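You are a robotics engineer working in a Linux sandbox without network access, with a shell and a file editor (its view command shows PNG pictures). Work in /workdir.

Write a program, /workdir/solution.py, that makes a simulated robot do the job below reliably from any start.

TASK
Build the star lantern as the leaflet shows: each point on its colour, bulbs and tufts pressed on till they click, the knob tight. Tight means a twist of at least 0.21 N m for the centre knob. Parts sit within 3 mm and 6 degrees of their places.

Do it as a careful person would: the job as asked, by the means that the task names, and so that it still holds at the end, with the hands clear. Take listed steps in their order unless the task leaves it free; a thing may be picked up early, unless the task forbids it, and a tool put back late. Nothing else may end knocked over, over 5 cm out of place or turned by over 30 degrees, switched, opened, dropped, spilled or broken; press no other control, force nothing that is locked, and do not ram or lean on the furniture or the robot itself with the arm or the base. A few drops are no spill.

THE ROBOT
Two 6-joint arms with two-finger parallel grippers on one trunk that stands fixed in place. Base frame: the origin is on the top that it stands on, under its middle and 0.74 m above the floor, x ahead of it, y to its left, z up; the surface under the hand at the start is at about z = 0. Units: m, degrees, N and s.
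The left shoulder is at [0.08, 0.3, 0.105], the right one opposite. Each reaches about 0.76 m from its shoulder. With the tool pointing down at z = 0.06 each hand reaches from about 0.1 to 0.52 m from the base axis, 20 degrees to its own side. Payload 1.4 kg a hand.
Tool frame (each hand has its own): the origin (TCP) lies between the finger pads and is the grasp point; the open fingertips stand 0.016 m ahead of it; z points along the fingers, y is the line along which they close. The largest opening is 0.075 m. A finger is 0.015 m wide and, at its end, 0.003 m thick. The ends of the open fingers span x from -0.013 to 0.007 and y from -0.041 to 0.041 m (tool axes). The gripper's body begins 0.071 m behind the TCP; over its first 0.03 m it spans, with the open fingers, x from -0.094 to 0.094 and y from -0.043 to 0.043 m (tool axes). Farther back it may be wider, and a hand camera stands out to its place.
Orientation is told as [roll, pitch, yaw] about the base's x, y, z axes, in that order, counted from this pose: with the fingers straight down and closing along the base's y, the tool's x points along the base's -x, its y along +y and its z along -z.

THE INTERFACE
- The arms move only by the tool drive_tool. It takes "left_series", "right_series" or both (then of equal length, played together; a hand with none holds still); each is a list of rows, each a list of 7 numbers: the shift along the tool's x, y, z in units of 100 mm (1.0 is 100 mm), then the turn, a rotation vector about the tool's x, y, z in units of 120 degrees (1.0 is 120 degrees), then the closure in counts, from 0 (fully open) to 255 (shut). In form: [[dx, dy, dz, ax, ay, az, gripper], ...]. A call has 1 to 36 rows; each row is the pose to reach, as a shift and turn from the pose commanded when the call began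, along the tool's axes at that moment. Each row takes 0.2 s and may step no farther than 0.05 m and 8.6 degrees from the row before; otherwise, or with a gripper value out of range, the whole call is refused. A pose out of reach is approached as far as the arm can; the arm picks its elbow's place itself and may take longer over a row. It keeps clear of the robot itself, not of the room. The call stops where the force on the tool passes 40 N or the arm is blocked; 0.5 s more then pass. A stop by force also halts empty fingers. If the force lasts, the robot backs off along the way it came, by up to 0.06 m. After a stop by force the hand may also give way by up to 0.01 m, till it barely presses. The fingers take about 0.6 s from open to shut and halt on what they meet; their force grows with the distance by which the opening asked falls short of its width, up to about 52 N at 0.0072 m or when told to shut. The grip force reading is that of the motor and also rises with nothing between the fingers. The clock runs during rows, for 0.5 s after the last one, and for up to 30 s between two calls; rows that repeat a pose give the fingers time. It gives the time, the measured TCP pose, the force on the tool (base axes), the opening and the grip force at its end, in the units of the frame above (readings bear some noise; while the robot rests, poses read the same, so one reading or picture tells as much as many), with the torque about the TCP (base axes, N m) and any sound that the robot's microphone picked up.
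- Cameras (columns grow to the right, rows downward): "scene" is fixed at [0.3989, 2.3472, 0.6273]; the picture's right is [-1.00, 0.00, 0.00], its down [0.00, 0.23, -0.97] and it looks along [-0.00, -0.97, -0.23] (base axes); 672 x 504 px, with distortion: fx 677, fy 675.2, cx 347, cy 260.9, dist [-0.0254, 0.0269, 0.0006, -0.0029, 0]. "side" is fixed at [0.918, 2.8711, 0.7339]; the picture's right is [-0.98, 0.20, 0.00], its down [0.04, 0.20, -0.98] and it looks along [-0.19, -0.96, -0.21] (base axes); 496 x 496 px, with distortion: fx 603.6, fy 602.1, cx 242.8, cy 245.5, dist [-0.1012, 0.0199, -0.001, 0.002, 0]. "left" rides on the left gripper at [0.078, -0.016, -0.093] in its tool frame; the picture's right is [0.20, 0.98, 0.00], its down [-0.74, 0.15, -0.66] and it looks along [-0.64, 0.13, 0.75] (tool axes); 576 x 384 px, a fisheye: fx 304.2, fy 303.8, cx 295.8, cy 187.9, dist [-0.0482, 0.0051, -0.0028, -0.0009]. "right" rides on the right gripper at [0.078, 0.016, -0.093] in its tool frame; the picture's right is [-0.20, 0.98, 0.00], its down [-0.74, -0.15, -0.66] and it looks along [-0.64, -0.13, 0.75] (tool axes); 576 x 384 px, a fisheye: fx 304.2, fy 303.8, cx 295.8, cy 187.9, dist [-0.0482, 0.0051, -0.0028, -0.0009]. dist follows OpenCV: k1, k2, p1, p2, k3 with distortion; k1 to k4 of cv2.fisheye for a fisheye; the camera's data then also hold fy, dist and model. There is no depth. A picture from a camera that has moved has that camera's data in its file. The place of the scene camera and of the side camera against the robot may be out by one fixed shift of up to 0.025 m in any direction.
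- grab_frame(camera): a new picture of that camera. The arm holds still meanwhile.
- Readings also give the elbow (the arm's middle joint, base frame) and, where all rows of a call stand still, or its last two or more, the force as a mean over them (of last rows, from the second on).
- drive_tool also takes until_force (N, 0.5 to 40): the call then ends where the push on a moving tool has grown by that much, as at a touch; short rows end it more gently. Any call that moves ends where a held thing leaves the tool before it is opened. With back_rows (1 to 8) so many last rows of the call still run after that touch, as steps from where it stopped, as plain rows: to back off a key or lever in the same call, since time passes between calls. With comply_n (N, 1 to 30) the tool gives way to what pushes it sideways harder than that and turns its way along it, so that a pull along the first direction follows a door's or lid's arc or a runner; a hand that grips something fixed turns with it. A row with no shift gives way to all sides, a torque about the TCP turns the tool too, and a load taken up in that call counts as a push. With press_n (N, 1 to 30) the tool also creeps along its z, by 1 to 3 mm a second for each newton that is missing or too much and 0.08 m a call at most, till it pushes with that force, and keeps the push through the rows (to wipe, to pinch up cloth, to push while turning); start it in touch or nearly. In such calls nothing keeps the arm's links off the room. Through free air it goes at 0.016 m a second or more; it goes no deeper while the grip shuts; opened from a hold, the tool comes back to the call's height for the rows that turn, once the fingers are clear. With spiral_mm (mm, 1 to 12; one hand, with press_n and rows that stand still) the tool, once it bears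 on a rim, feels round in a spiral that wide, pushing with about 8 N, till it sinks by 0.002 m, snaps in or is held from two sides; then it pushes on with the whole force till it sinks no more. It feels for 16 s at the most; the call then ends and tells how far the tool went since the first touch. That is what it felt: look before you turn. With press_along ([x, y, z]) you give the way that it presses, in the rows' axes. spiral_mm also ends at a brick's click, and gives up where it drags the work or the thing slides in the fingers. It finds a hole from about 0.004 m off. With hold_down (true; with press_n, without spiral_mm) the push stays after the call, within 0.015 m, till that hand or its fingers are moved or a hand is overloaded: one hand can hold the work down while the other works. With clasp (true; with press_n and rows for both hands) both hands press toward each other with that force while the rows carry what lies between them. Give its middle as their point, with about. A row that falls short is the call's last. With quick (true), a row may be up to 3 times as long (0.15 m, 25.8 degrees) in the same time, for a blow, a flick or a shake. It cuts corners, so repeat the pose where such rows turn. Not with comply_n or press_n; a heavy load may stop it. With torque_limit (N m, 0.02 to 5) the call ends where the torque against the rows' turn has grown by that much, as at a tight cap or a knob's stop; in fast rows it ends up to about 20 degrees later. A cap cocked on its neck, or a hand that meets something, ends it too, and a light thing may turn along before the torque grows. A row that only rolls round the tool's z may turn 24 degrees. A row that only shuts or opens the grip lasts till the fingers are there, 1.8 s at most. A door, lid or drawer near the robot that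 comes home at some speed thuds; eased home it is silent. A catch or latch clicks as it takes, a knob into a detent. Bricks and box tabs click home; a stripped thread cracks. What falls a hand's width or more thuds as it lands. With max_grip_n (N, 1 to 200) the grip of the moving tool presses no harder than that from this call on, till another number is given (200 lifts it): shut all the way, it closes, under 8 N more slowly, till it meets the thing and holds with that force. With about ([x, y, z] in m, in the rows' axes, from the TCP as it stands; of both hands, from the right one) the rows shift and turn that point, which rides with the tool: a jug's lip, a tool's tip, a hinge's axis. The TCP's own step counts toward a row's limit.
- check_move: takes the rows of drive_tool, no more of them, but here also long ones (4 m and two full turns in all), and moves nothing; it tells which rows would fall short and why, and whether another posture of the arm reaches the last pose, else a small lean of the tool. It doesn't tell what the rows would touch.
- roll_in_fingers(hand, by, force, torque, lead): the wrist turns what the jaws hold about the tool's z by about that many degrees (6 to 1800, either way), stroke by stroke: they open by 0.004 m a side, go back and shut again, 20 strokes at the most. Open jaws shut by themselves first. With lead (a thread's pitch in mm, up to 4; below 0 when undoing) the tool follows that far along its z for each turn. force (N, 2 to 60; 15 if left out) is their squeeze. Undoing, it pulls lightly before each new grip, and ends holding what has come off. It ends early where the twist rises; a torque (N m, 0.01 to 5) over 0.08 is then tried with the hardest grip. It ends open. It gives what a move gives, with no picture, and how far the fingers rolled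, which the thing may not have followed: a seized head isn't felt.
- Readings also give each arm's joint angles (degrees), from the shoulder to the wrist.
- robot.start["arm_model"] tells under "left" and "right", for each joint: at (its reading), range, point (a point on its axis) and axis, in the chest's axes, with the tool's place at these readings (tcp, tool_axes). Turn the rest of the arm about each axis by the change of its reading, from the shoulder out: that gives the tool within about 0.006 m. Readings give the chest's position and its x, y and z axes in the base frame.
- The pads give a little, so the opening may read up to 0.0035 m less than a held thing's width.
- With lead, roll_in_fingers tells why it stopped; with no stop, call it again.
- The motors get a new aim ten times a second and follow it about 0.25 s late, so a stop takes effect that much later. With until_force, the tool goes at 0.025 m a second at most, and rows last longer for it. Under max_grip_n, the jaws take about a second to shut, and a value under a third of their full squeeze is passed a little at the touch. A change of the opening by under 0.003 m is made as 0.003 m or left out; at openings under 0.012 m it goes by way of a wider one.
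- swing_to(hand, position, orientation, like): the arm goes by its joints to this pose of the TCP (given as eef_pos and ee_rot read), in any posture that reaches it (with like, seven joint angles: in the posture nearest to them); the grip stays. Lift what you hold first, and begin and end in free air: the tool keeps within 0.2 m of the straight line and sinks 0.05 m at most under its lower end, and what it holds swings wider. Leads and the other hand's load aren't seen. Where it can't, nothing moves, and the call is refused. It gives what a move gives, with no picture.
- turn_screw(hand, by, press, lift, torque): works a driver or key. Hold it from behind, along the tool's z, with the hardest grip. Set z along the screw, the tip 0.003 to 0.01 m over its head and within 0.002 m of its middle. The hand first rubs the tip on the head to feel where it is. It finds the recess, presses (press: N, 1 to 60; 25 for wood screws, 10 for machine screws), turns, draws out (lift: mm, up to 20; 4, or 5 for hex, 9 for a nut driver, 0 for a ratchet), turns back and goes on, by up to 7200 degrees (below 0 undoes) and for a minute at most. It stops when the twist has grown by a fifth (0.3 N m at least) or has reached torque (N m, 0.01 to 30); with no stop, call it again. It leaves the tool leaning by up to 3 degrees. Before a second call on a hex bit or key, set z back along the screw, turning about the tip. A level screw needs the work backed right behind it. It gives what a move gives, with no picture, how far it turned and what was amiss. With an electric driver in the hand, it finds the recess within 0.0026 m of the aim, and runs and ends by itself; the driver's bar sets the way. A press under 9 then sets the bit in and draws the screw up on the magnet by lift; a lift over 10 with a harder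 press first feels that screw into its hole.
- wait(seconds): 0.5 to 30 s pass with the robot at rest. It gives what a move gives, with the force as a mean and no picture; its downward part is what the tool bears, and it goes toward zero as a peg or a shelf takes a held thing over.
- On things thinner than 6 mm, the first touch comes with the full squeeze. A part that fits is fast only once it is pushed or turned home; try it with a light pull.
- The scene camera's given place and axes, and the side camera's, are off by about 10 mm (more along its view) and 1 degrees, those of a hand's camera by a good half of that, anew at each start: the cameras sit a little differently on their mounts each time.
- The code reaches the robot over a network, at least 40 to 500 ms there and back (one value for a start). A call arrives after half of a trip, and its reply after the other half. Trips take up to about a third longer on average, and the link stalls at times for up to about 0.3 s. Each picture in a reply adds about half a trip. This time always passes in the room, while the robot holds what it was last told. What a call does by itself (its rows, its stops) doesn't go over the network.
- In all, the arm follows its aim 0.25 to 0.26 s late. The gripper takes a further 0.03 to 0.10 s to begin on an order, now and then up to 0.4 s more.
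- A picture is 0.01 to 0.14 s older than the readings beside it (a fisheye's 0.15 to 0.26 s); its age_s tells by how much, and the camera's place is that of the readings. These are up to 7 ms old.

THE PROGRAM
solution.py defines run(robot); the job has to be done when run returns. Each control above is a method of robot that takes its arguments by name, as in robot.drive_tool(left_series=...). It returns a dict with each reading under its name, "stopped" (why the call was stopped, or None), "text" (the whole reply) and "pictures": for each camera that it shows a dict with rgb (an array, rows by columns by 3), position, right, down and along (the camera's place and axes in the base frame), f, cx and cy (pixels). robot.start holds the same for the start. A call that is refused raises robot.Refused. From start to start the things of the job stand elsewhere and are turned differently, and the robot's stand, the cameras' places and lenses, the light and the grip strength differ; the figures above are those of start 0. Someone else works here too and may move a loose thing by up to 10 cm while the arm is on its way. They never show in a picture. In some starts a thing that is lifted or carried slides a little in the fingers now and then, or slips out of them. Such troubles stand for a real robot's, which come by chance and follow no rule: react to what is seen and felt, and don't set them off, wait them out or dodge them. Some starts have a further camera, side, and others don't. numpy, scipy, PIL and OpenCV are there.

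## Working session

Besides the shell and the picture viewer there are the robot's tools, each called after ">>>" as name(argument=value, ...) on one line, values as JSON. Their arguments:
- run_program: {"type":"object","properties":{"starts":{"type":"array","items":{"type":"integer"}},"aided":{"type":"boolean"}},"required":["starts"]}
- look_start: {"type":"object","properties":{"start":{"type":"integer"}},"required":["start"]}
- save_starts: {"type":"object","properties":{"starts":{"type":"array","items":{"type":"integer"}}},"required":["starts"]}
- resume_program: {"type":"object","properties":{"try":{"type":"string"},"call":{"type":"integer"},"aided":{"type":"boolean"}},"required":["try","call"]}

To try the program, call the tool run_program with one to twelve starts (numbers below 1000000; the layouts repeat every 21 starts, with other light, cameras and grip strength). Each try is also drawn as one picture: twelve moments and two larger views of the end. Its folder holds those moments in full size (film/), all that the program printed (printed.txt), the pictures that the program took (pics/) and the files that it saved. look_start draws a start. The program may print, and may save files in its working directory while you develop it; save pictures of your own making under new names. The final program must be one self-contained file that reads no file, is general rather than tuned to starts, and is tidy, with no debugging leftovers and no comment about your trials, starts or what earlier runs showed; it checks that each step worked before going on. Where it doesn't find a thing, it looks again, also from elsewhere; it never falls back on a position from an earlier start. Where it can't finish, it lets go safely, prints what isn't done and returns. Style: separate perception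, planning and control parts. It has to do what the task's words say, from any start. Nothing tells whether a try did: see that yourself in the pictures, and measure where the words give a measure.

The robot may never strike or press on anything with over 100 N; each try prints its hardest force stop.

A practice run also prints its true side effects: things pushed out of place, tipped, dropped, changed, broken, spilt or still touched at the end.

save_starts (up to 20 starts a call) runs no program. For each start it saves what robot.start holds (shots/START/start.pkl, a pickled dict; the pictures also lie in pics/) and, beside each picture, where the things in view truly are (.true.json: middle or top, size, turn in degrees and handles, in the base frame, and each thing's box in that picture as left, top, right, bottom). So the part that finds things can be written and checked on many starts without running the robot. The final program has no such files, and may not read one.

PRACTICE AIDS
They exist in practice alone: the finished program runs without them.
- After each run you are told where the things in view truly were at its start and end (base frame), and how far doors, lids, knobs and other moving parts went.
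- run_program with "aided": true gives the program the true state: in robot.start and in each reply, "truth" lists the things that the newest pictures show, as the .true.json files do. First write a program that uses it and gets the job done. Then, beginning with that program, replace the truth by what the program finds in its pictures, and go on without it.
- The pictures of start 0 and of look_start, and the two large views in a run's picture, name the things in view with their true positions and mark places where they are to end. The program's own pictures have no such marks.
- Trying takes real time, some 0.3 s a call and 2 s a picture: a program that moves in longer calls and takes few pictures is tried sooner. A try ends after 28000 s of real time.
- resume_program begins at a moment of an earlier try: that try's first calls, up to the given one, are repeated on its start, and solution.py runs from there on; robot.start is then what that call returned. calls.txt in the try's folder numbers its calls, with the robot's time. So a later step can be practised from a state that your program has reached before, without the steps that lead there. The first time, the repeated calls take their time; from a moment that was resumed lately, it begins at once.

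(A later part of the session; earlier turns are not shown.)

View /workdir/tmp/a.png

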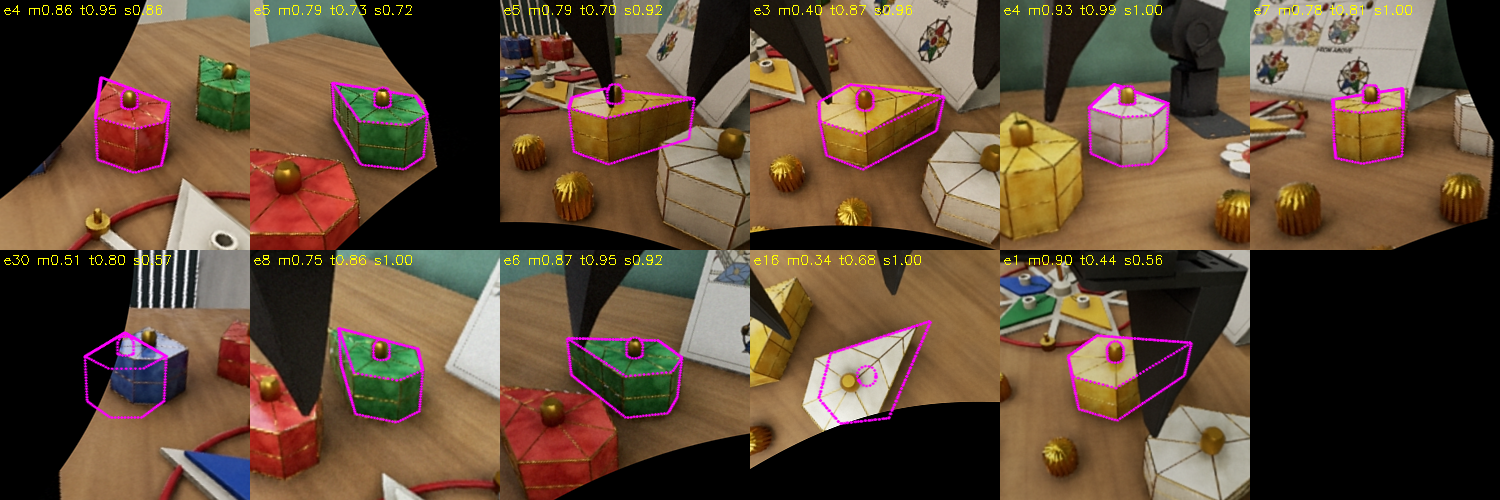

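```bash
cd /workdir && ls parts src tmp && wc -l parts/* && cat parts/10_geometry.py parts/20_shapes.py
```

```text
parts:
10_geometry.py
20_shapes.py
30_vision.py
40_world.py
45_search.py
50_room.py
60_control.py

src:
__pycache__
dev0.py
devkit.py
kin0.py
lantern.py
vis0.py

tmp:
__pycache__
a.png
b.png
b0.png
b1.png
b2.png
b3.png
b4.png
ba.pkl
ba.py
ba0.py
ba1.txt
c.png
campose.pkl
campose.py
cams.pkl
col0.py
crop.py
fing.pkl
fing0.py
fing1.py
fing2.py
fitframe.py
gather1.py
hy.py
k3.py
k4.py
k5.py
k6.py
kerr.py
kerr2.py
lay.png
lay.py
leaf.py
m.py
off.py
pal.pkl
pal.py
plot.py
s0.png
s12.png
s16.png
s4.png
s8.png
sc2.py
seg.py
selfcol.py
sh.py
shapefit.py
t1.py
t2.py
t3.py
top.py
  143 parts/10_geometry.py
  239 parts/20_shapes.py
  107 parts/30_vision.py
  351 parts/40_world.py
  111 parts/45_search.py
  122 parts/50_room.py
  111 parts/60_control.py
 1184 total
import itertools
from functools import cached_property

import cv2
import numpy as np
from scipy.sparse.csgraph import dijkstra
from scipy.spatial import ConvexHull
from scipy.spatial.transform import Rotation

# =============================================================================
# Geometry and kinematics (metres, radians; poses are 4 x 4 matrices)
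# =============================================================================

MM = 1e-3
DEG = np.pi / 180
UP = np.array([0.0, 0.0, 1.0])


def unit(v):
    return v / (np.linalg.norm(v, axis=-1, keepdims=True) + 1e-12)


def wrap(angle):
    return (angle + np.pi) % (2 * np.pi) - np.pi


def turn(axis, angle):
    """Rotation matrices about the x (0), y (1) or z (2) axis."""
    angle = np.asarray(angle, float)
    i, j = (axis + 1) % 3, (axis + 2) % 3
    rot = np.zeros(angle.shape + (3, 3))
    rot[..., axis, axis] = 1
    rot[..., i, i] = rot[..., j, j] = np.cos(angle)
    rot[..., j, i] = np.sin(angle)
    rot[..., i, j] = -np.sin(angle)
    return rot


def pose(place=(0, 0, 0), rot=np.eye(3)):
    place, rot = np.asarray(place, float), np.asarray(rot, float)
    out = np.zeros(np.broadcast_shapes(place.shape[:-1], rot.shape[:-2]) + (4, 4))
    out[..., :3, :3], out[..., :3, 3], out[..., 3, 3] = rot, place, 1
    return out


def flat_pose(x, y, yaw=0.0, z=0.0):
    return pose(np.stack(np.broadcast_arrays(x, y, z), -1), turn(2, yaw))


def inverse(a):
    rot = np.swapaxes(a[..., :3, :3], -1, -2)
    return pose(-(rot @ a[..., :3, 3:])[..., 0], rot)


def apply(a, points):
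    """Points (n x 3) carried by one pose or by a stack of poses."""
    return points @ np.swapaxes(a[..., :3, :3], -1, -2) + a[..., None, :3, 3]


def shifted(a, shift):
    return pose(a[..., :3, 3] + shift, a[..., :3, :3])


def nudged(a, twist):
    """A pose shifted and turned about its own origin, along its parent's axes."""
    return pose(a[:3, 3] + twist[:3], Rotation.from_rotvec(twist[3:]).as_matrix() @ a[:3, :3])


def difference(a, b):
    """The twist that nudges pose b into pose a."""
    return np.r_[a[:3, 3] - b[:3, 3], Rotation.from_matrix(a[:3, :3] @ b[:3, :3].T).as_rotvec()]


def yaw_of(a):
    return np.arctan2(a[..., 1, 0], a[..., 0, 0])


def bearing(v):
    return np.arctan2(v[..., 1], v[..., 0])


def lean_of(a):
    return np.arccos(np.clip(a[2, 2], -1, 1))


DOWN = np.diag([-1.0, 1.0, -1.0])


def tool_turn(heading, pitch, roll=0.0):
    """Tool axes for fingers that lean from straight down by pitch toward heading."""
    return turn(2, heading) @ turn(1, -np.asarray(pitch)) @ turn(2, roll) @ DOWN


class Chain:
    """Kinematics of one arm. Joint values count in the sense of the link axes."""

    LIFT, UPPER, FORE = np.array([0.02, 0, 0]), np.array([0, 0, 0.264]), np.array([-0.06, 0, 0.245])
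    WRIST, TOOL = np.array([0, 0, 0.074]), np.array([0.044, 0, 0.1663])
    AXES = (2, 1, 1, 1, 0, 2)

    def __init__(self, side):
        self.side = side
        self.base = np.array([0.06, 0.3 * side, 0.105])
        self.sense = np.array([-side, 1, 1, 1, -side, -side])
        ends = np.array([[-148, -88, 2, -88, -88, -118], [173, 118, 175, 88, 88, 118]]) * DEG * self.sense
        self.low, self.high = ends.min(0), ends.max(0)

    def links(self, q):
        """Places of shoulder, elbow, two wrist joints and tool; axes of the six links."""
        rots = list(itertools.accumulate((turn(a, q[..., i]) for i, a in enumerate(self.AXES)), np.matmul))
        steps = [rots[0] @ self.LIFT, rots[1] @ self.UPPER, rots[2] @ self.FORE, rots[3] @ self.WRIST, rots[5] @ self.TOOL]
        return self.base + np.cumsum(steps, axis=0), rots

    def tool(self, q):
        places, rots = self.links(q)
        return pose(places[-1], rots[-1])

    def jacobian(self, q, point=None):
        """Twist of a point that rides with the tool, per unit of each joint."""
        places, rots = self.links(q)
        axes = np.array([rot[:, a] for rot, a in zip(rots, self.AXES)])
        pivots = np.vstack([self.base, places[:4], places[3]])
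        return np.vstack([np.cross(axes, (places[4] if point is None else point) - pivots).T, axes.T])

    def solve(self, tool):
        """Joint values for tool poses, and the angle left to the nearest limit."""
        rot = tool[..., :3, :3]
        wrist = tool[..., :3, 3] - rot @ self.TOOL - self.base
        q1 = bearing(wrist)
        rest = turn(2, -q1) @ rot
        total = np.arctan2(rest[..., 0, 2], rest[..., 2, 2]) % (2 * np.pi)
        r = np.hypot(wrist[..., 0], wrist[..., 1]) - self.LIFT[0] - self.WRIST[2] * np.sin(total)
        z = wrist[..., 2] - self.WRIST[2] * np.cos(total)
        a, b = self.UPPER[2], np.linalg.norm(self.FORE)
        bend = np.arccos(np.clip((r * r + z * z - a * a - b * b) / (2 * a * b), -1, 1))
        q2 = np.arctan2(r, z) - np.arctan2(b * np.sin(bend), a + b * np.cos(bend))
        q3 = bend + np.arctan2(-self.FORE[0], self.FORE[2])
        q5 = -np.arcsin(np.clip(rest[..., 1, 2], -1, 1))
        q = np.stack([q1, q2, q3, wrap(total - q2 - q3), q5, np.arctan2(rest[..., 1, 0], rest[..., 1, 1])], -1)
        return q, np.minimum(np.minimum(q - self.low, self.high - q).min(-1), bend / 3 - DEG)


CHAINS = {"left": Chain(1), "right": Chain(-1)}


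# =============================================================================
# Models of the parts and of the hand
# =============================================================================

COLOURS = ("wood", "white", "red", "yellow", "green", "blue", "dark")
ARM_COLOURS = ("red", "white", "blue", "green", "yellow")


def circle(radius, z=0.0, count=24, centre=(0, 0)):
    a = np.arange(count) * 2 * np.pi / count
    return np.c_[centre[0] + radius * np.cos(a), centre[1] + radius * np.sin(a), np.full(count, z)]


def lathe(profile, centre=(0, 0), count=24):
    """Points of a turned body; profile and centre are given in millimetres."""
    return np.vstack([circle(r, z, count, centre) for r, z in profile]) * MM


def level(outline, z):
    return np.c_[outline, np.full(len(outline), z)] * MM


def prism(outline, low, high):
    return np.vstack([level(outline, low), level(outline, high)])


def along(corners, spacing, closed=True):
    """Evenly spaced points on a polyline, and its direction at each."""
    corners = np.vstack([corners, corners[:1]]) if closed else np.asarray(corners)
    steps = np.diff(corners, axis=0)
    ends = np.r_[0, np.cumsum(np.linalg.norm(steps, axis=1))]
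    count = max(int(ends[-1] / spacing), 1)
    at = (np.arange(count) + 0.5) * ends[-1] / count
    i = np.searchsorted(ends, at) - 1
    return corners[i] + unit(steps[i]) * (at - ends[i])[:, None], unit(steps[i])


def half_spaces(cloud):
    """The faces of a convex cloud as rows (normal, offset), negative inside."""
    return np.unique(ConvexHull(cloud).equations.round(6), axis=0)


def outline(cloud, eye):
    """The corners of a convex cloud's silhouette, anticlockwise as the eye sees it."""
    rays = cloud - eye
    ahead = unit(rays.mean(0))
    across = unit(np.cross(ahead, np.roll(ahead, 1) * [1, -1, 1] + 0.01))
    flat = rays @ np.c_[across, np.cross(across, ahead)] / (rays @ ahead)[:, None]
    return cloud[cv2.convexHull((flat * 1000).astype(np.float32), returnPoints=False)[:, 0]]


class Shape:
    """What a thing looks like and what room it takes, in its own axes."""

    def __init__(self, spacing, round_about_z=False):
        self.spacing, self.round = spacing * MM, round_about_z
        self.bodies, self.faces, self.rounds, self.lines, self.spots, self.halo = [], [], [], [], [], []

    def solid(self, cloud):
        self.bodies.append(cloud)
        self.faces.append(half_spaces(cloud))

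    def turned(self, profile, colour, centre=(0, 0), rims=()):
        """Adds a convex turned body that is seen by its silhouette and its rims."""
        self.solid(lathe(profile, centre, 8))
        self.rounds.append((lathe(profile, centre, 32), colour))
        for rim in rims:
            self.line(lathe([rim], centre, 32), spacing=3 * MM)

    def line(self, corners, colour=None, closed=True, spacing=None):
        """Adds an edge; with a colour, that colour lies on its left."""
        self.lines.append((*along(corners, spacing or self.spacing, closed), colour))

    def paint(self, points, colour):
        self.spots.append((np.asarray(points), colour))

    def surround(self, points):
        """Adds places that show bare wood while the thing stands by itself."""
        self.halo.append((points, "wood"))

    @cached_property
    def corners(self):
        return np.vstack(self.bodies)

    @cached_property
    def radius(self):
        return np.hypot(*self.corners.T[:2]).max()

    @cached_property
    def extent(self):
        return np.linalg.norm(self.corners, axis=1).max()

    @cached_property
    def height(self):
        return self.corners[:, 2].max()

    def edges(self, eye):
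        """Points, directions and inner colours of all edges, as seen from eye."""
        found = self.lines + [(*along(outline(cloud, eye), min(self.spacing, 3 * MM)), c) for cloud, c in self.rounds]
        inner = [np.full(len(p), COLOURS.index(c) if c else -1) for p, _, c in found]
        return np.vstack([f[0] for f in found]), np.vstack([f[1] for f in found]), np.concatenate(inner)


def spun(points, angle):
    return np.asarray(points, float) @ turn(2, angle)[:2, :2].T


SOCKET_AT, STUD_AT = 66.0, 135.0
PLATE = [(137.2, 0), (57.4, 34.6), (26.4, 12.1), (26.4, -12.1), (57.4, -34.6)]


def frame_shape():
    """The star frame: origin under its post, x toward the red plate."""
    shape = Shape(6)
    for k, colour in enumerate(ARM_COLOURS):
        a = k * 72 * DEG
        plate, ray = spun(PLATE, a), spun([(60, -43.6), (157.1, 0), (60, 43.6), (0, 0)], a)
        shape.solid(prism(ray, 0, 6))
        shape.solid(prism(plate, 6, 12))
        shape.line(level(plate, 12), colour)
        shape.line(level(plate, 6))
        shape.line(level(ray[:3], 6), "white", closed=False)
        shape.line(level(ray[:3], 0), closed=False)
        shape.paint(level(spun([(38, 0), (55, 22), (55, -22), (80, 15), (80, -15), (95, 0), (115, 0)], a), 12), colour)
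        socket, stud = spun((SOCKET_AT, 0), a), spun((STUD_AT, 0), a + 36 * DEG)
        shape.turned([(8.8, 12), (8.8, 24)], None, socket, rims=[(5.25, 24)])
        shape.turned([(9, 0), (9, 11.5)], None, stud)
        shape.turned([(2.5, 11.5), (2.5, 22)], None, stud)
        spoke = spun([(80, -5), (124, -5), (124, 5), (80, 5)], a + 36 * DEG)
        shape.line(level(spoke[:2], 5), "white", closed=False)
        shape.line(level(spoke[2:], 5), "white", closed=False)
        shape.paint(level(spun([(70, 0), (90, 0), (110, 0)], a + 36 * DEG), 5), "white")
        shape.surround(level(spun([(112, -22), (112, 22)], a + 36 * DEG), 0))
    shape.turned([(14, 6), (14, 20)], None)
    shape.turned([(3.75, 20), (3.75, 78)], None)
    return shape


POINT = [(80.8, 0), (-10.0, 39.1), (-44.0, 14.5), (-44.0, -14.5), (-10.0, -39.1)]
POINT_TOP = 47.8


def point_shape(colour):
    """A star point: origin under its grip, x toward its tip."""
    shape = Shape(4)
    shape.solid(prism(POINT, 0, POINT_TOP))
    shape.rounds.append((prism(POINT, 0, POINT_TOP), colour))
    shape.line(level(POINT, POINT_TOP))
    shape.turned([(7.85, POINT_TOP), (7.85, 58.6), (5.2, 63.4)], None)
    shape.paint(along(level(np.array(POINT) * 0.75, POINT_TOP), 12 * MM)[0], colour)
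    shape.paint(along(level(POINT, POINT_TOP * 0.25), 20 * MM)[0], colour)
    shape.surround(along(level(np.array(POINT) * 1.45, 0), 25 * MM)[0])
    return shape


def bulb_shape():
    """A bulb: origin at the end of its stem."""
    shape = Shape(2, True)
    shape.turned([(8.9, 10), (9, 27.4), (7.2, 30.6), (3.5, 32.6)], "white")
    shape.solid(lathe([(5, 0), (5, 10)], count=8))
    shape.paint(lathe([(9, 18), (9, 25), (5, 31.5)], count=6), "white")
    shape.surround(lathe([(21, 16)], count=12))
    return shape


def tuft_shape():
    shape = Shape(2.5, True)
    shape.turned([(12.5, 0), (14, 17.9), (11.1, 25), (2, 29)], "yellow")
    shape.paint(lathe([(13, 6), (13.7, 14), (11.5, 24), (5, 27.7)], count=6), "yellow")
    shape.surround(lathe([(27, 8)], count=12))
    return shape


def knob_shape():
    shape = Shape(2.5, True)
    shape.turned([(14.9, 0), (14.9, 8)], "yellow")
    shape.turned([(14.9, 8), (14.9, 15), (7.9, 21.5)], "red")
    shape.paint(lathe([(12, 17.7), (5, 21.5)], count=8), "red")
    shape.paint(lathe([(14.9, 4)], count=8), "yellow")
    shape.surround(lathe([(27, 5)], count=12))
    return shape


def rosette_shape():
    shape = Shape(3, True)
    shape.solid(lathe([(44, 0), (44, 5.5)], count=12))
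    shape.line(lathe([(26.8, 5.5)], count=48), "red")
    shape.turned([(13.85, 5.5), (13.85, 17)], "yellow", rims=[(4.35, 17)])
    shape.paint(lathe([(34, 5.5)], count=12), "white")
    shape.paint(lathe([(21, 5.5)], count=12), "red")
    shape.paint(lathe([(9, 17)], count=4), "yellow")
    shape.surround(lathe([(54, 0)], count=12))
    return shape


def leaflet_shape():
    """The leaflet with the wall behind it: origin in the middle of its front edge, x toward the wall."""
    shape = Shape(8)
    shape.solid(np.array([(x, y, z) for x, z in ((0, 0), (96, 265), (193, 0)) for y in (-210, 210)]) * MM)
    shape.solid(np.array(list(itertools.product((205, 300), (-1500, 1500), (0, 900)))) * MM)
    shape.line(np.array([(96, 210, 265), (0, 210, 0), (0, -210, 0), (96, -210, 265)]) * MM, "white", closed=False)
    shape.paint(along(np.array([(40, 200, 110), (4, 200, 11), (4, -200, 11), (40, -200, 110)]) * MM, 20 * MM, False)[0], "white")
    shape.surround(along(level([(20, 230), (-18, 230), (-18, -230), (20, -230)], 0), 20 * MM, False)[0])
    return shape


def block_shape():
    shape = Shape(4)
    shape.solid(prism(list(itertools.product((-105, 105), (-17, 17))), 0, 16))
    return shape


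# One finger as (x, distance outward from its pad, z) in the tool's axes.
FINGER = {"tip": (8.7, -0.35, 13.8), "nail": (6.6, 3.2, 13.0), "waist": (6.7, 7.55, -12.2), "heel": (6.7, 24.4, -52.4),
          "tip_back": (-7.0, -0.3, 13.5), "root_back": (-53.6, 2.4, -39.5), "root": (5.9, 3.1, -53.4)}
FINGER_SOLIDS = (
    [(8.7, -0.3, 13.8), (-7, -0.3, 13.5), (6.6, 3.2, 13), (-7, 3.2, 13), (7, 7.6, -12), (7.6, 1, -12), (-29.5, 1, -12), (-29.5, 6, -12)],
    [(7, 7.6, -12), (7.6, 1, -12), (-29.5, 1, -12), (-29.5, 6, -12), (7, 25, -53), (6, 3, -53), (-66, 3, -53), (-66, 25, -53)],
    list(itertools.product((8, -92), (3, 25), (-53, -72))),
)
PALM = np.array(list(itertools.product((10, -94), (-45, 45), (-59, -100)))) * MM


def hand_shape(opening, camera_y=0.0):
    """The fingers at an opening, with the edges that the hand's own camera sees."""
    shape = Shape(3)
    for side in (-1, 1):
        def place(points):
            return (np.array(points) * MM + [0, opening / 2, 0]) * [1, side, 1]
        for cloud in FINGER_SOLIDS:
            shape.solid(place(cloud))
        gap = opening / 2 - side * camera_y
        inner = ["root_back", "tip_back"] if gap > 0.012 else ["root"] if gap < -0.006 else []
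        corners = place([FINGER[name] for name in inner + ["tip", "nail", "waist", "heel"]])
        shape.line(corners[::-side], "dark", closed=False)
    shape.solid(PALM)
    return shape
```

```bash
cd /workdir && cat parts/30_vision.py parts/40_world.py
```

```text
# =============================================================================
# Perception: single pictures
# =============================================================================

WOOD = np.array([0.25, -0.39, 4.9])
# A colour is a product of ramps over (log red/green, log blue/green, log green, raw brightness):
# their weights, the value where the ramp is 0 and the value where it is 1.
COLOUR_RULES = {
    "wood": [((1, 0, 0, 0), 0.14, 0.2), ((1, 0.6, 0, 0), 0.18, 0.1), ((0.9, 1, 0, 0), -0.32, -0.24), ((0, 0, 1, 0), 3.8, 4.2)],
    "white": [((1, 0, 0, 0), 0.2, 0.13), ((1, 0, 0, 0), -0.16, -0.08), ((0, 1, 0, 0), -0.58, -0.44),
              ((0, 1, 0, 0), 0.14, 0.06), ((0, 0, 1, 0), 4.2, 4.6)],
    "red": [((1, 0.6, 0, 0), 0.14, 0.3), ((1, 0, 0, 0), 0.1, 0.25)],
    "yellow": [((0.9, 1, 0, 0), -0.22, -0.37), ((1, 0, 0, 0), -0.1, 0)],
    "green": [((1, 0, 0, 0), -0.08, -0.22), ((0, 1, 0, 0), -0.08, -0.22)],
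    "blue": [((0, 1, 0, 0), 0.03, 0.13), ((-0.3, 1, 0, 0), 0, 0.1), ((0, 0, 0, 1), 40, 60)],
    "dark": [((0, 0, 0, 1), 115, 45)],
}


class Picture:
    """One fisheye picture: its lens, its colours and the search for edges."""

    def __init__(self, data):
        self.focal = np.array([data["f"], data["fy"]])
        self.centre = np.array([data["cx"], data["cy"]])
        self.k = np.r_[data["dist"][::-1], 1]
        self.image = cv2.GaussianBlur(np.asarray(data["rgb"], np.float32), (0, 0), 0.7)
        self.size = np.array(self.image.shape[1::-1])

    def project(self, points):
        """Pixels of points given in the camera's axes."""
        r = np.hypot(points[..., 0], points[..., 1]) + 1e-12
        angle = np.minimum(np.arctan2(r, points[..., 2]), 1.5)
        return points[..., :2] * (angle * np.polyval(self.k, angle ** 2) / r)[..., None] * self.focal + self.centre

    def inside(self, pixels, border=4):
        within = np.all((pixels > border) & (pixels < self.size - 1 - border), axis=-1)
        return within & (np.linalg.norm((pixels - self.centre) / self.focal, axis=-1) < 0.96)

    @staticmethod
    def sample(image, pixels):
        flat = pixels.reshape(-1, 2).astype(np.float32)
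        grid = np.resize(flat, (len(flat) // 1024 + 1, 1024, 2))
        values = cv2.remap(image, grid, None, cv2.INTER_LINEAR, borderMode=cv2.BORDER_REPLICATE)
        return values.reshape(grid.shape[0] * 1024, -1)[:len(flat)].reshape(pixels.shape[:-1] + image.shape[2:])

    def tints(self):
        """Log colour ratios and brightness, balanced on the table's wood."""
        red, green, blue = cv2.split(np.log(self.image + 8))
        tints = cv2.merge([red - green, blue - green, green])
        some, wood = tints[::4, ::4].reshape(-1, 3), WOOD
        for _ in range(4):
            near = some[(np.linalg.norm(some[:, :2] - wood[:2], axis=1) < 0.15) & (some[:, 2] > 4)]
            wood = np.median(near, axis=0) if len(near) > 300 else wood
        return tints + (WOOD - wood).astype(np.float32)

    @cached_property
    def colours(self):
        """For each name in COLOURS, how much every pixel has of it (0 to 1)."""
        tints = np.dstack([self.tints(), self.image.max(2)])
        return np.array([np.prod([np.clip((tints @ np.float32(w) - zero) / (full - zero), 0, 1)
                                  for w, zero, full in COLOUR_RULES[name]], axis=0) for name in COLOURS])

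    def find_edges(self, pixels, normals, reach, inner=None):
        """Distance along each normal to the best edge within reach, and its strength (0 to 1).

        With inner colours the edge is where that colour ends, else where the picture changes.
        """
        offsets = np.arange(-reach - 3, reach + 3.01, 0.5)
        rays = pixels[:, None] + normals[:, None] * offsets[:, None]
        if inner is None:
            side = (normals[:, ::-1] * [-1, 1])[:, None]
            values = sum(self.sample(self.image, rays + s * side) for s in (-1, 0, 1)) / 3
            change = np.linalg.norm(values[:, 6:-4] - values[:, 4:-6], axis=2) / 30
        else:
            values = np.zeros(rays.shape[:2])
            for c in np.unique(inner):
                values[inner == c] = self.sample(self.colours[c], rays[inner == c])
            change = sum(values[:, 5 - s:-5 - s] - np.roll(values, -s, axis=1)[:, 5:-5] for s in (1, 3, 5)) / 2.4
        offsets = offsets[6:-6]
        before, middle, after = change[:, :-2], change[:, 1:-1], change[:, 2:]
        peaks = middle * (middle >= before) * (middle > after)
        best = np.arange(len(pixels)), (peaks * np.exp(-(offsets / reach) ** 2)).argmax(1)
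        bend = np.minimum(before[best] - 2 * middle[best] + after[best], -1e-6)
        return offsets[best[1]] + np.clip((before[best] - after[best]) / bend / 4, -0.5, 0.5), np.clip(peaks[best], 0, 1)


def image_edges(picture, points, directions):
    """Pixels and outward normals of edge points in camera axes, and the normals' pull on the points."""
    pixels = picture.project(points)
    slopes = np.stack([picture.project(points + step) - pixels for step in np.eye(3) * 1e-5], -1) * 1e5
    tangents = unit(np.einsum("nij,nj->ni", slopes, directions))
    normals = tangents[:, ::-1] * [-1, 1]
    return pixels, normals, np.einsum("ni,nij->nj", normals, slopes)


def hidden(points, eye, faces):
    """Which points have one of these convex bodies between them and the eye."""
    out = np.zeros(len(points), bool)
    for body in faces:
        depth = -0.3 * MM - body[:, 3] - points @ body[:, :3].T
        rate = (eye - points) @ body[:, :3].T
        at = depth / np.where(np.abs(rate) < 1e-9, 1e-9, rate)
        out |= np.where(rate < 0, at, 0).max(1).clip(0) < np.where(rate >= 0, at, 1).min(1).clip(None, 1)
    return out


# =============================================================================
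# Perception: fitting models to pictures
# =============================================================================

class Fit:
    """A shape's pose in one picture, refined from a guess by its edges.

    start is the guess in the camera's axes, spread the covariance of its twist,
    and covered tells for points in the camera's axes whether something hides them.
    """

    def __init__(self, picture, shape, start, spread, covered, blur):
        self.picture, self.shape, self.start, self.covered = picture, shape, start, covered
        self.spread = spread + blur
        self.twist, self.info, self.pull = np.zeros(6), np.zeros((6, 6)), np.zeros(6)
        self.count = self.match = 0
        reach = self.doubt()
        if reach > 4 and shape.spots:
            self.slide(min(reach, 60))
            reach = min(reach, 8)
        reach = min(reach, 45)
        while reach > 2.5:
            self.refine(reach, by_colour=True)
            reach *= 0.65
        for reach in (2.5, 2.0):
            self.refine(reach, by_colour=False)
        soften = np.linalg.inv(np.eye(6) + self.info @ blur)
        self.info, self.pull = soften @ self.info, soften @ self.pull
        self.seen, self.tint = agreement(picture, shape, self.pose, covered)

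    @property
    def pose(self):
        return nudged(self.start, self.twist)

    @property
    def good(self):
        return self.count >= 10 and self.match > 0.5 and self.tint > 0.55 and self.seen > 0.25

    def slopes(self, points, pulls):
        return np.c_[pulls, np.cross(points - self.start[:3, 3], pulls)]

    def doubt(self):
        """How many pixels the guess may be off."""
        points = apply(self.start, self.shape.corners[::max(len(self.shape.corners) // 24, 1)])
        points = points[self.picture.inside(self.picture.project(points), -30)]
        worst = 0.0
        for direction in np.eye(3)[:2] if len(points) else ():
            slopes = self.slopes(points, image_edges(self.picture, points, np.tile(direction, (len(points), 1)))[2])
            worst = max(worst, np.einsum("ni,ij,nj->n", slopes, self.spread, slopes).mean())
        return 3 * np.sqrt(worst)

    def slide(self, reach):
        """Shifts the guess across the picture to where its colours agree best."""
        points, colours = facing_spots(self.shape, self.start)
        shifts = np.stack(np.meshgrid(*[np.linspace(-reach, reach, 2 * int(reach / 2) + 1)] * 2), -1).reshape(-1, 2)
        pixels = self.picture.project(points) + shifts[:, None]
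        score = sum(self.picture.sample(self.picture.colours[c], pixels[:, colours == c]).sum(1) for c in np.unique(colours))
        weights = np.exp(40 * (score / (score.max() + 1e-6) - 1) - 2 * (shifts ** 2).sum(1) / reach ** 2)
        best = np.linalg.norm(shifts - shifts[weights.argmax()], axis=1) < 6
        shift = np.average(shifts[best], axis=0, weights=weights[best])
        middle = points.mean(0)
        _, normals, pulls = image_edges(self.picture, np.array([middle, middle]), np.eye(3)[:2])
        slopes = self.slopes(np.array([middle, middle]), pulls)
        self.twist = self.spread @ slopes.T @ np.linalg.solve(slopes @ self.spread @ slopes.T + np.eye(2), normals @ shift)

    def refine(self, reach, by_colour):
        picture, now = self.picture, self.pose
        eye = inverse(now)[:3, 3]
        points, directions, inner = self.shape.edges(eye)
        keep = picture.inside(picture.project(apply(now, points))) & ((inner >= 0) | (not by_colour))
        keep[keep] = ~hidden(points[keep], eye, self.shape.faces)
        keep[keep] = ~self.covered(apply(now, points[keep]))
        if keep.sum() < 6:
            return
        points = apply(now, points[keep])
        pixels, normals, pulls = image_edges(picture, points, directions[keep] @ now[:3, :3].T)
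        offsets, strength = picture.find_edges(pixels, normals, reach, inner[keep] if by_colour else None)
        slopes = self.slopes(points, pulls)
        offsets += slopes @ self.twist
        density = min(1, self.shape.spacing * picture.focal[0] / np.linalg.norm(points, axis=1).mean() / 4)
        for _ in range(5):
            miss = offsets - slopes @ self.twist
            weights = density * strength / (1 + (4 * miss / reach) ** 2) * min(1, 2.5 / reach)
            self.info, self.pull = slopes.T @ (slopes * weights[:, None]), slopes.T @ (weights * offsets)
            self.twist = np.linalg.solve(np.eye(6) + self.spread @ self.info, self.spread @ self.pull)
        self.count, self.match = len(miss), np.mean((np.abs(miss) < 1.2) & (strength > 0.2))
        self.pixels = pixels


def facing_spots(shape, place):
    """The shape's colour spots that face the camera, in its axes, and their colours."""
    points = np.vstack([p for p, _ in shape.spots])
    colours = np.concatenate([np.full(len(p), COLOURS.index(c)) for p, c in shape.spots])
    eye = inverse(place)[:3, 3]
    keep = ~hidden(points + 2 * MM * unit(eye - points), eye, shape.faces)
    return apply(place, points[keep]), colours[keep]


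def agreement(picture, shape, place, covered):
    """The share of a shape that is in view, and how well its colours show there."""
    if not shape.spots:
        return 1.0, 1.0
    points, colours = facing_spots(shape, place)
    pixels = picture.project(points)
    keep = picture.inside(pixels) & ~covered(points)
    if not keep.any():
        return 0.0, 0.0
    u, v = pixels[keep].round().astype(int).T
    return keep.mean(), picture.colours[colours[keep], v, u].mean()


# =============================================================================
# Perception: one estimate of the arms' errors and of where things are
# =============================================================================

STIFFNESS = np.array([80.0, 80, 80, 10, 10, 10])
FLEX = np.array([0.03, 0.03, 0.03, 0.2, 0.2, 0.2]) * DEG
SLACK = np.array([0.26, 0.33, 0.33, 0.14, 0.16, 0.12]) * DEG
SLACK_TORQUE = np.array([0.5, 0.5, 0.5, 0.17, 0.17, 0.17])


def gravity(chain, q):
    """The torque that the arm's weight puts on each joint."""
    places, rots = chain.links(q)
    masses = [(1.24, (places[0] + places[1]) / 2), (0.85, places[1] + rots[2] @ [-0.054, 0, 0.12]),
              (0.46, places[2] + rots[3] @ [0, 0, 0.055]), (0.35, places[3] + rots[4] @ [0, 0, 0.036]),
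              (0.7, places[3] + rots[5] @ [0, 0, 0.09])]
    torque = np.zeros(6)
    for link, (mass, centre) in enumerate(masses, 2):
        torque[:link] -= 9.81 * mass * chain.jacobian(q, centre)[2, :link]
    return torque


def give(torque):
    """How far each link stays behind its motor under a motor torque."""
    return FLEX * torque + SLACK * np.tanh(torque / SLACK_TORQUE)


class Calibration:
    """How an arm's true links and camera differ from what its motors read."""

    BASE, OFFSET, GIVE, WOBBLE, MOUNT = slice(0, 6), slice(6, 12), slice(12, 18), slice(18, 24), slice(24, 30)
    SPREAD = np.r_[0.015, 0.015, 0.004, np.array([0.25, 0.2, 0.01, 0.7, 0.6, 1.0, 3.0, 2.0, 3.5]) * DEG, [0.3] * 6,
                   np.array([0.04, 0.03, 0.03, 0.05, 0.05, 0.05]) * DEG, 0.006, 0.004, 0.006, [0.45 * DEG] * 3]

    def __init__(self, chain):
        self.chain, side = chain, chain.side
        axes = np.array([[0.203 * side, 0.979, 0], [-0.7385, 0.153 * side, -0.6567], [-0.643, 0.133 * side, 0.754]])
        self.nominal = pose([0.078, -0.016 * side, -0.093], Rotation.from_matrix(axes.T).as_matrix())
        self.errors = np.zeros(30)
        self.errors[self.BASE] = 0, 0, -0.002, 0, -0.85 * DEG, 0

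    @property
    def base(self):
        return nudged(pose(self.chain.base), self.errors[self.BASE]) @ pose(-self.chain.base)

    @property
    def mount(self):
        return nudged(self.nominal, self.errors[self.MOUNT])

    def lead(self, torque):
        """Link angles less motor angles."""
        return self.errors[self.OFFSET] + self.errors[self.WOBBLE] - give(torque) * (1 + self.errors[self.GIVE])

    def tool(self, angles):
        return self.base @ self.chain.tool(angles)

    def solve(self, tool):
        return self.chain.solve(inverse(self.base) @ tool)

    def tool_slopes(self, motors, torque):
        """The tool's twist per unit of each error."""
        angles = motors + self.lead(torque)
        jacobian = self.chain.jacobian(angles)
        base = carry(self.chain.tool(angles)[:3, 3] - self.chain.base)
        return np.hstack([base, jacobian, -jacobian * give(torque), jacobian, np.zeros((6, 6))])


def carry(arm):
    """Carries a twist over to a point that lies arm away on the same body."""
    out = np.eye(6)
    out[:3, 3:] = np.cross(np.eye(3), arm).T
    return out


def both(rot):
    return np.kron(np.eye(2), rot)


class View:
    """A picture together with the state of the arm that took it."""

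    def __init__(self, hand, picture, motors, torque, opening):
        self.hand, self.picture, self.motors, self.torque, self.opening = hand, picture, motors, torque, opening
        self.mask = None


class Thing:
    """A part: its pose is in the base frame, or in the tool's axes while a hand holds it."""

    def __init__(self, kind, shape, colour=None):
        self.kind, self.shape, self.colour = kind, shape, colour
        self.name = f"{colour} {kind}" if colour else kind
        self.pose = self.holder = self.slot = None
        self.misses = 0


# How far a picture's fit of a kind is trusted: across and along the view per metre of distance, and in turn.
BLUR = {"frame": (0.0004, 0.001, 0.03), "point": (0.002, 0.006, 0.5), "hand": (0.001, 0.004, 0.1),
        "leaflet": (0.02, 0.05, 3.0)}
SMALL_BLUR = (0.003, 0.02, 2.0)


def blur_of(kind, place):
    across, depth, angle = BLUR.get(kind, SMALL_BLUR)
    at = place[:3, 3]
    blur = np.diag([across ** 2 * (at @ at)] * 3 + [(angle * DEG) ** 2] * 3)
    blur[:3, :3] += depth ** 2 * np.outer(at, at)
    return blur


class World:
    """A Kalman filter over both arms' errors and the poses of all things."""

    def __init__(self, things):
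        self.things = things
        self.arms = {hand: Calibration(chain) for hand, chain in CHAINS.items()}
        self.slots = {hand: slice(30 * i, 30 * i + 30) for i, hand in enumerate(CHAINS)}
        for i, thing in enumerate(things):
            thing.slot = slice(60 + 6 * i, 66 + 6 * i)
        self.cov = np.diag(np.r_[Calibration.SPREAD, Calibration.SPREAD, np.zeros(6 * len(things))] ** 2)
        self.last_motors = {}

    def put(self, thing, place, spread, holder=None):
        """Sets a thing's pose anew; spread holds the deviations of its twist."""
        thing.pose, thing.holder, thing.misses = place, holder, 0
        self.cov[thing.slot] = self.cov[:, thing.slot] = 0
        self.loosen(thing, spread)

    def loosen(self, thing, spread):
        self.cov[thing.slot, thing.slot] += np.diag(np.square(spread))

    def snapshot(self):
        return self.cov.copy(), [arm.errors.copy() for arm in self.arms.values()], [thing.pose for thing in self.things]

    def restore(self, snapshot):
        self.cov, errors, poses = snapshot
        for arm, values in zip(self.arms.values(), errors):
            arm.errors = values
        for thing, place in zip(self.things, poses):
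            thing.pose = place

    def tool(self, view):
        arm = self.arms[view.hand]
        return arm.tool(view.motors + arm.lead(view.torque))

    def camera(self, view):
        return self.tool(view) @ self.arms[view.hand].mount

    def relative(self, view, thing):
        """A thing's pose in the camera's axes, and its twist there per unit of the state."""
        arm, tool = self.arms[view.hand], self.tool(view)
        camera = tool @ arm.mount
        place = tool @ thing.pose if thing.holder else thing.pose
        slopes = np.zeros((6, len(self.cov)))
        own = slopes[:, self.slots[view.hand]]
        if not thing.holder:
            own -= carry(place[:3, 3] - tool[:3, 3]) @ arm.tool_slopes(view.motors, view.torque)
        own[:, arm.MOUNT] = -carry(place[:3, 3] - camera[:3, 3]) @ both(tool[:3, :3])
        if thing.slot:
            slopes[:, thing.slot] = both(tool[:3, :3]) if thing.holder else np.eye(6)
        return inverse(camera) @ place, both(camera[:3, :3].T) @ slopes

    def correct(self, slopes, info, pull):
        spread = self.cov @ slopes.T
        gain = spread @ np.linalg.inv(np.eye(6) + info @ slopes @ spread)
        step = gain @ pull
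        self.cov -= gain @ info @ spread.T
        self.cov = (self.cov + self.cov.T) / 2
        for hand, arm in self.arms.items():
            arm.errors += step[self.slots[hand]]
        for thing in self.things:
            if thing.pose is not None:
                thing.pose = nudged(thing.pose, step[thing.slot])

    def follow(self, hand, motors):
        """Lets the short-lived part of an arm's error fade as its joints move on."""
        kept = np.exp(-np.abs(motors - self.last_motors.get(hand, motors)).max() / (12 * DEG))
        self.last_motors[hand] = motors
        index = np.arange(len(self.cov))[self.slots[hand]][Calibration.WOBBLE]
        self.arms[hand].errors[Calibration.WOBBLE] *= kept
        self.cov[index] *= kept
        self.cov[:, index] *= kept
        self.cov[index, index] += (1 - kept ** 2) * Calibration.SPREAD[Calibration.WOBBLE] ** 2

    def hand_mask(self, view):
        """The pixels that the hand itself fills."""
        if view.mask is not None:
            return view.mask
        mask = np.zeros(view.picture.image.shape[:2], np.uint8)
        mount = self.arms[view.hand].mount
        for cloud in hand_shape(view.opening).bodies:
            rim = along(outline(cloud, mount[:3, 3]), 2 * MM)[0]
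            cv2.fillPoly(mask, [view.picture.project(apply(inverse(mount), rim)).round().astype(np.int32)], 1)
        view.mask = cv2.dilate(mask, np.ones((7, 7), np.uint8))
        return view.mask

    def in_sight(self, view, points):
        """The pixels of points in the base frame, and whether they lie in the picture and off the hand."""
        pixels = view.picture.project((points - self.camera(view)[:3, 3]) @ self.camera(view)[:3, :3])
        return pixels, view.picture.inside(pixels) & (view.picture.sample(self.hand_mask(view), pixels) == 0)

    def cover(self, view, thing):
        """A test for points in the camera's axes: does the hand or another thing hide them?"""
        to_camera, mount = inverse(self.camera(view)), inverse(self.arms[view.hand].mount)
        others = [(t.shape, mount @ t.pose if t.holder else to_camera @ t.pose) for t in self.things
                  if t is not thing and t.pose is not None and t.holder in (None, view.hand)]
        if thing.holder:
            others.append((hand_shape(view.opening), mount))

        def covered(points):
            out = np.zeros(len(points), bool)
            if not thing.holder:
                out = view.picture.sample(self.hand_mask(view), view.picture.project(points)) > 0
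            rays, lengths = unit(points), np.linalg.norm(points, axis=1)
            for shape, place in others:
                at = place[:3, 3]
                near = np.linalg.norm(at - rays * np.minimum(rays @ at, lengths)[:, None], axis=1) < shape.extent
                if near.any():
                    back = inverse(place)
                    out[near] |= hidden(apply(back, points[near]), back[:3, 3], shape.faces)
            return out
        return covered

    def fit(self, view, thing):
        place, slopes = self.relative(view, thing)
        spread = slopes @ self.cov @ slopes.T
        return Fit(view.picture, thing.shape, place, spread, self.cover(view, thing), blur_of(thing.kind, place)), slopes

    def fit_mount(self, view):
        """Finds the camera's place on the hand from the outline of the fingers."""
        for _ in range(2):
            hand = Thing("hand", hand_shape(view.opening, self.arms[view.hand].mount[1, 3]))
            hand.pose, hand.holder, hand.shape.faces = pose(), view.hand, []
            place, slopes = self.relative(view, hand)
            fit = Fit(view.picture, hand.shape, place, slopes @ self.cov @ slopes.T,
                      lambda points: np.zeros(len(points), bool), blur_of("hand", place))
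            self.correct(slopes, fit.info, fit.pull)
        return fit
```

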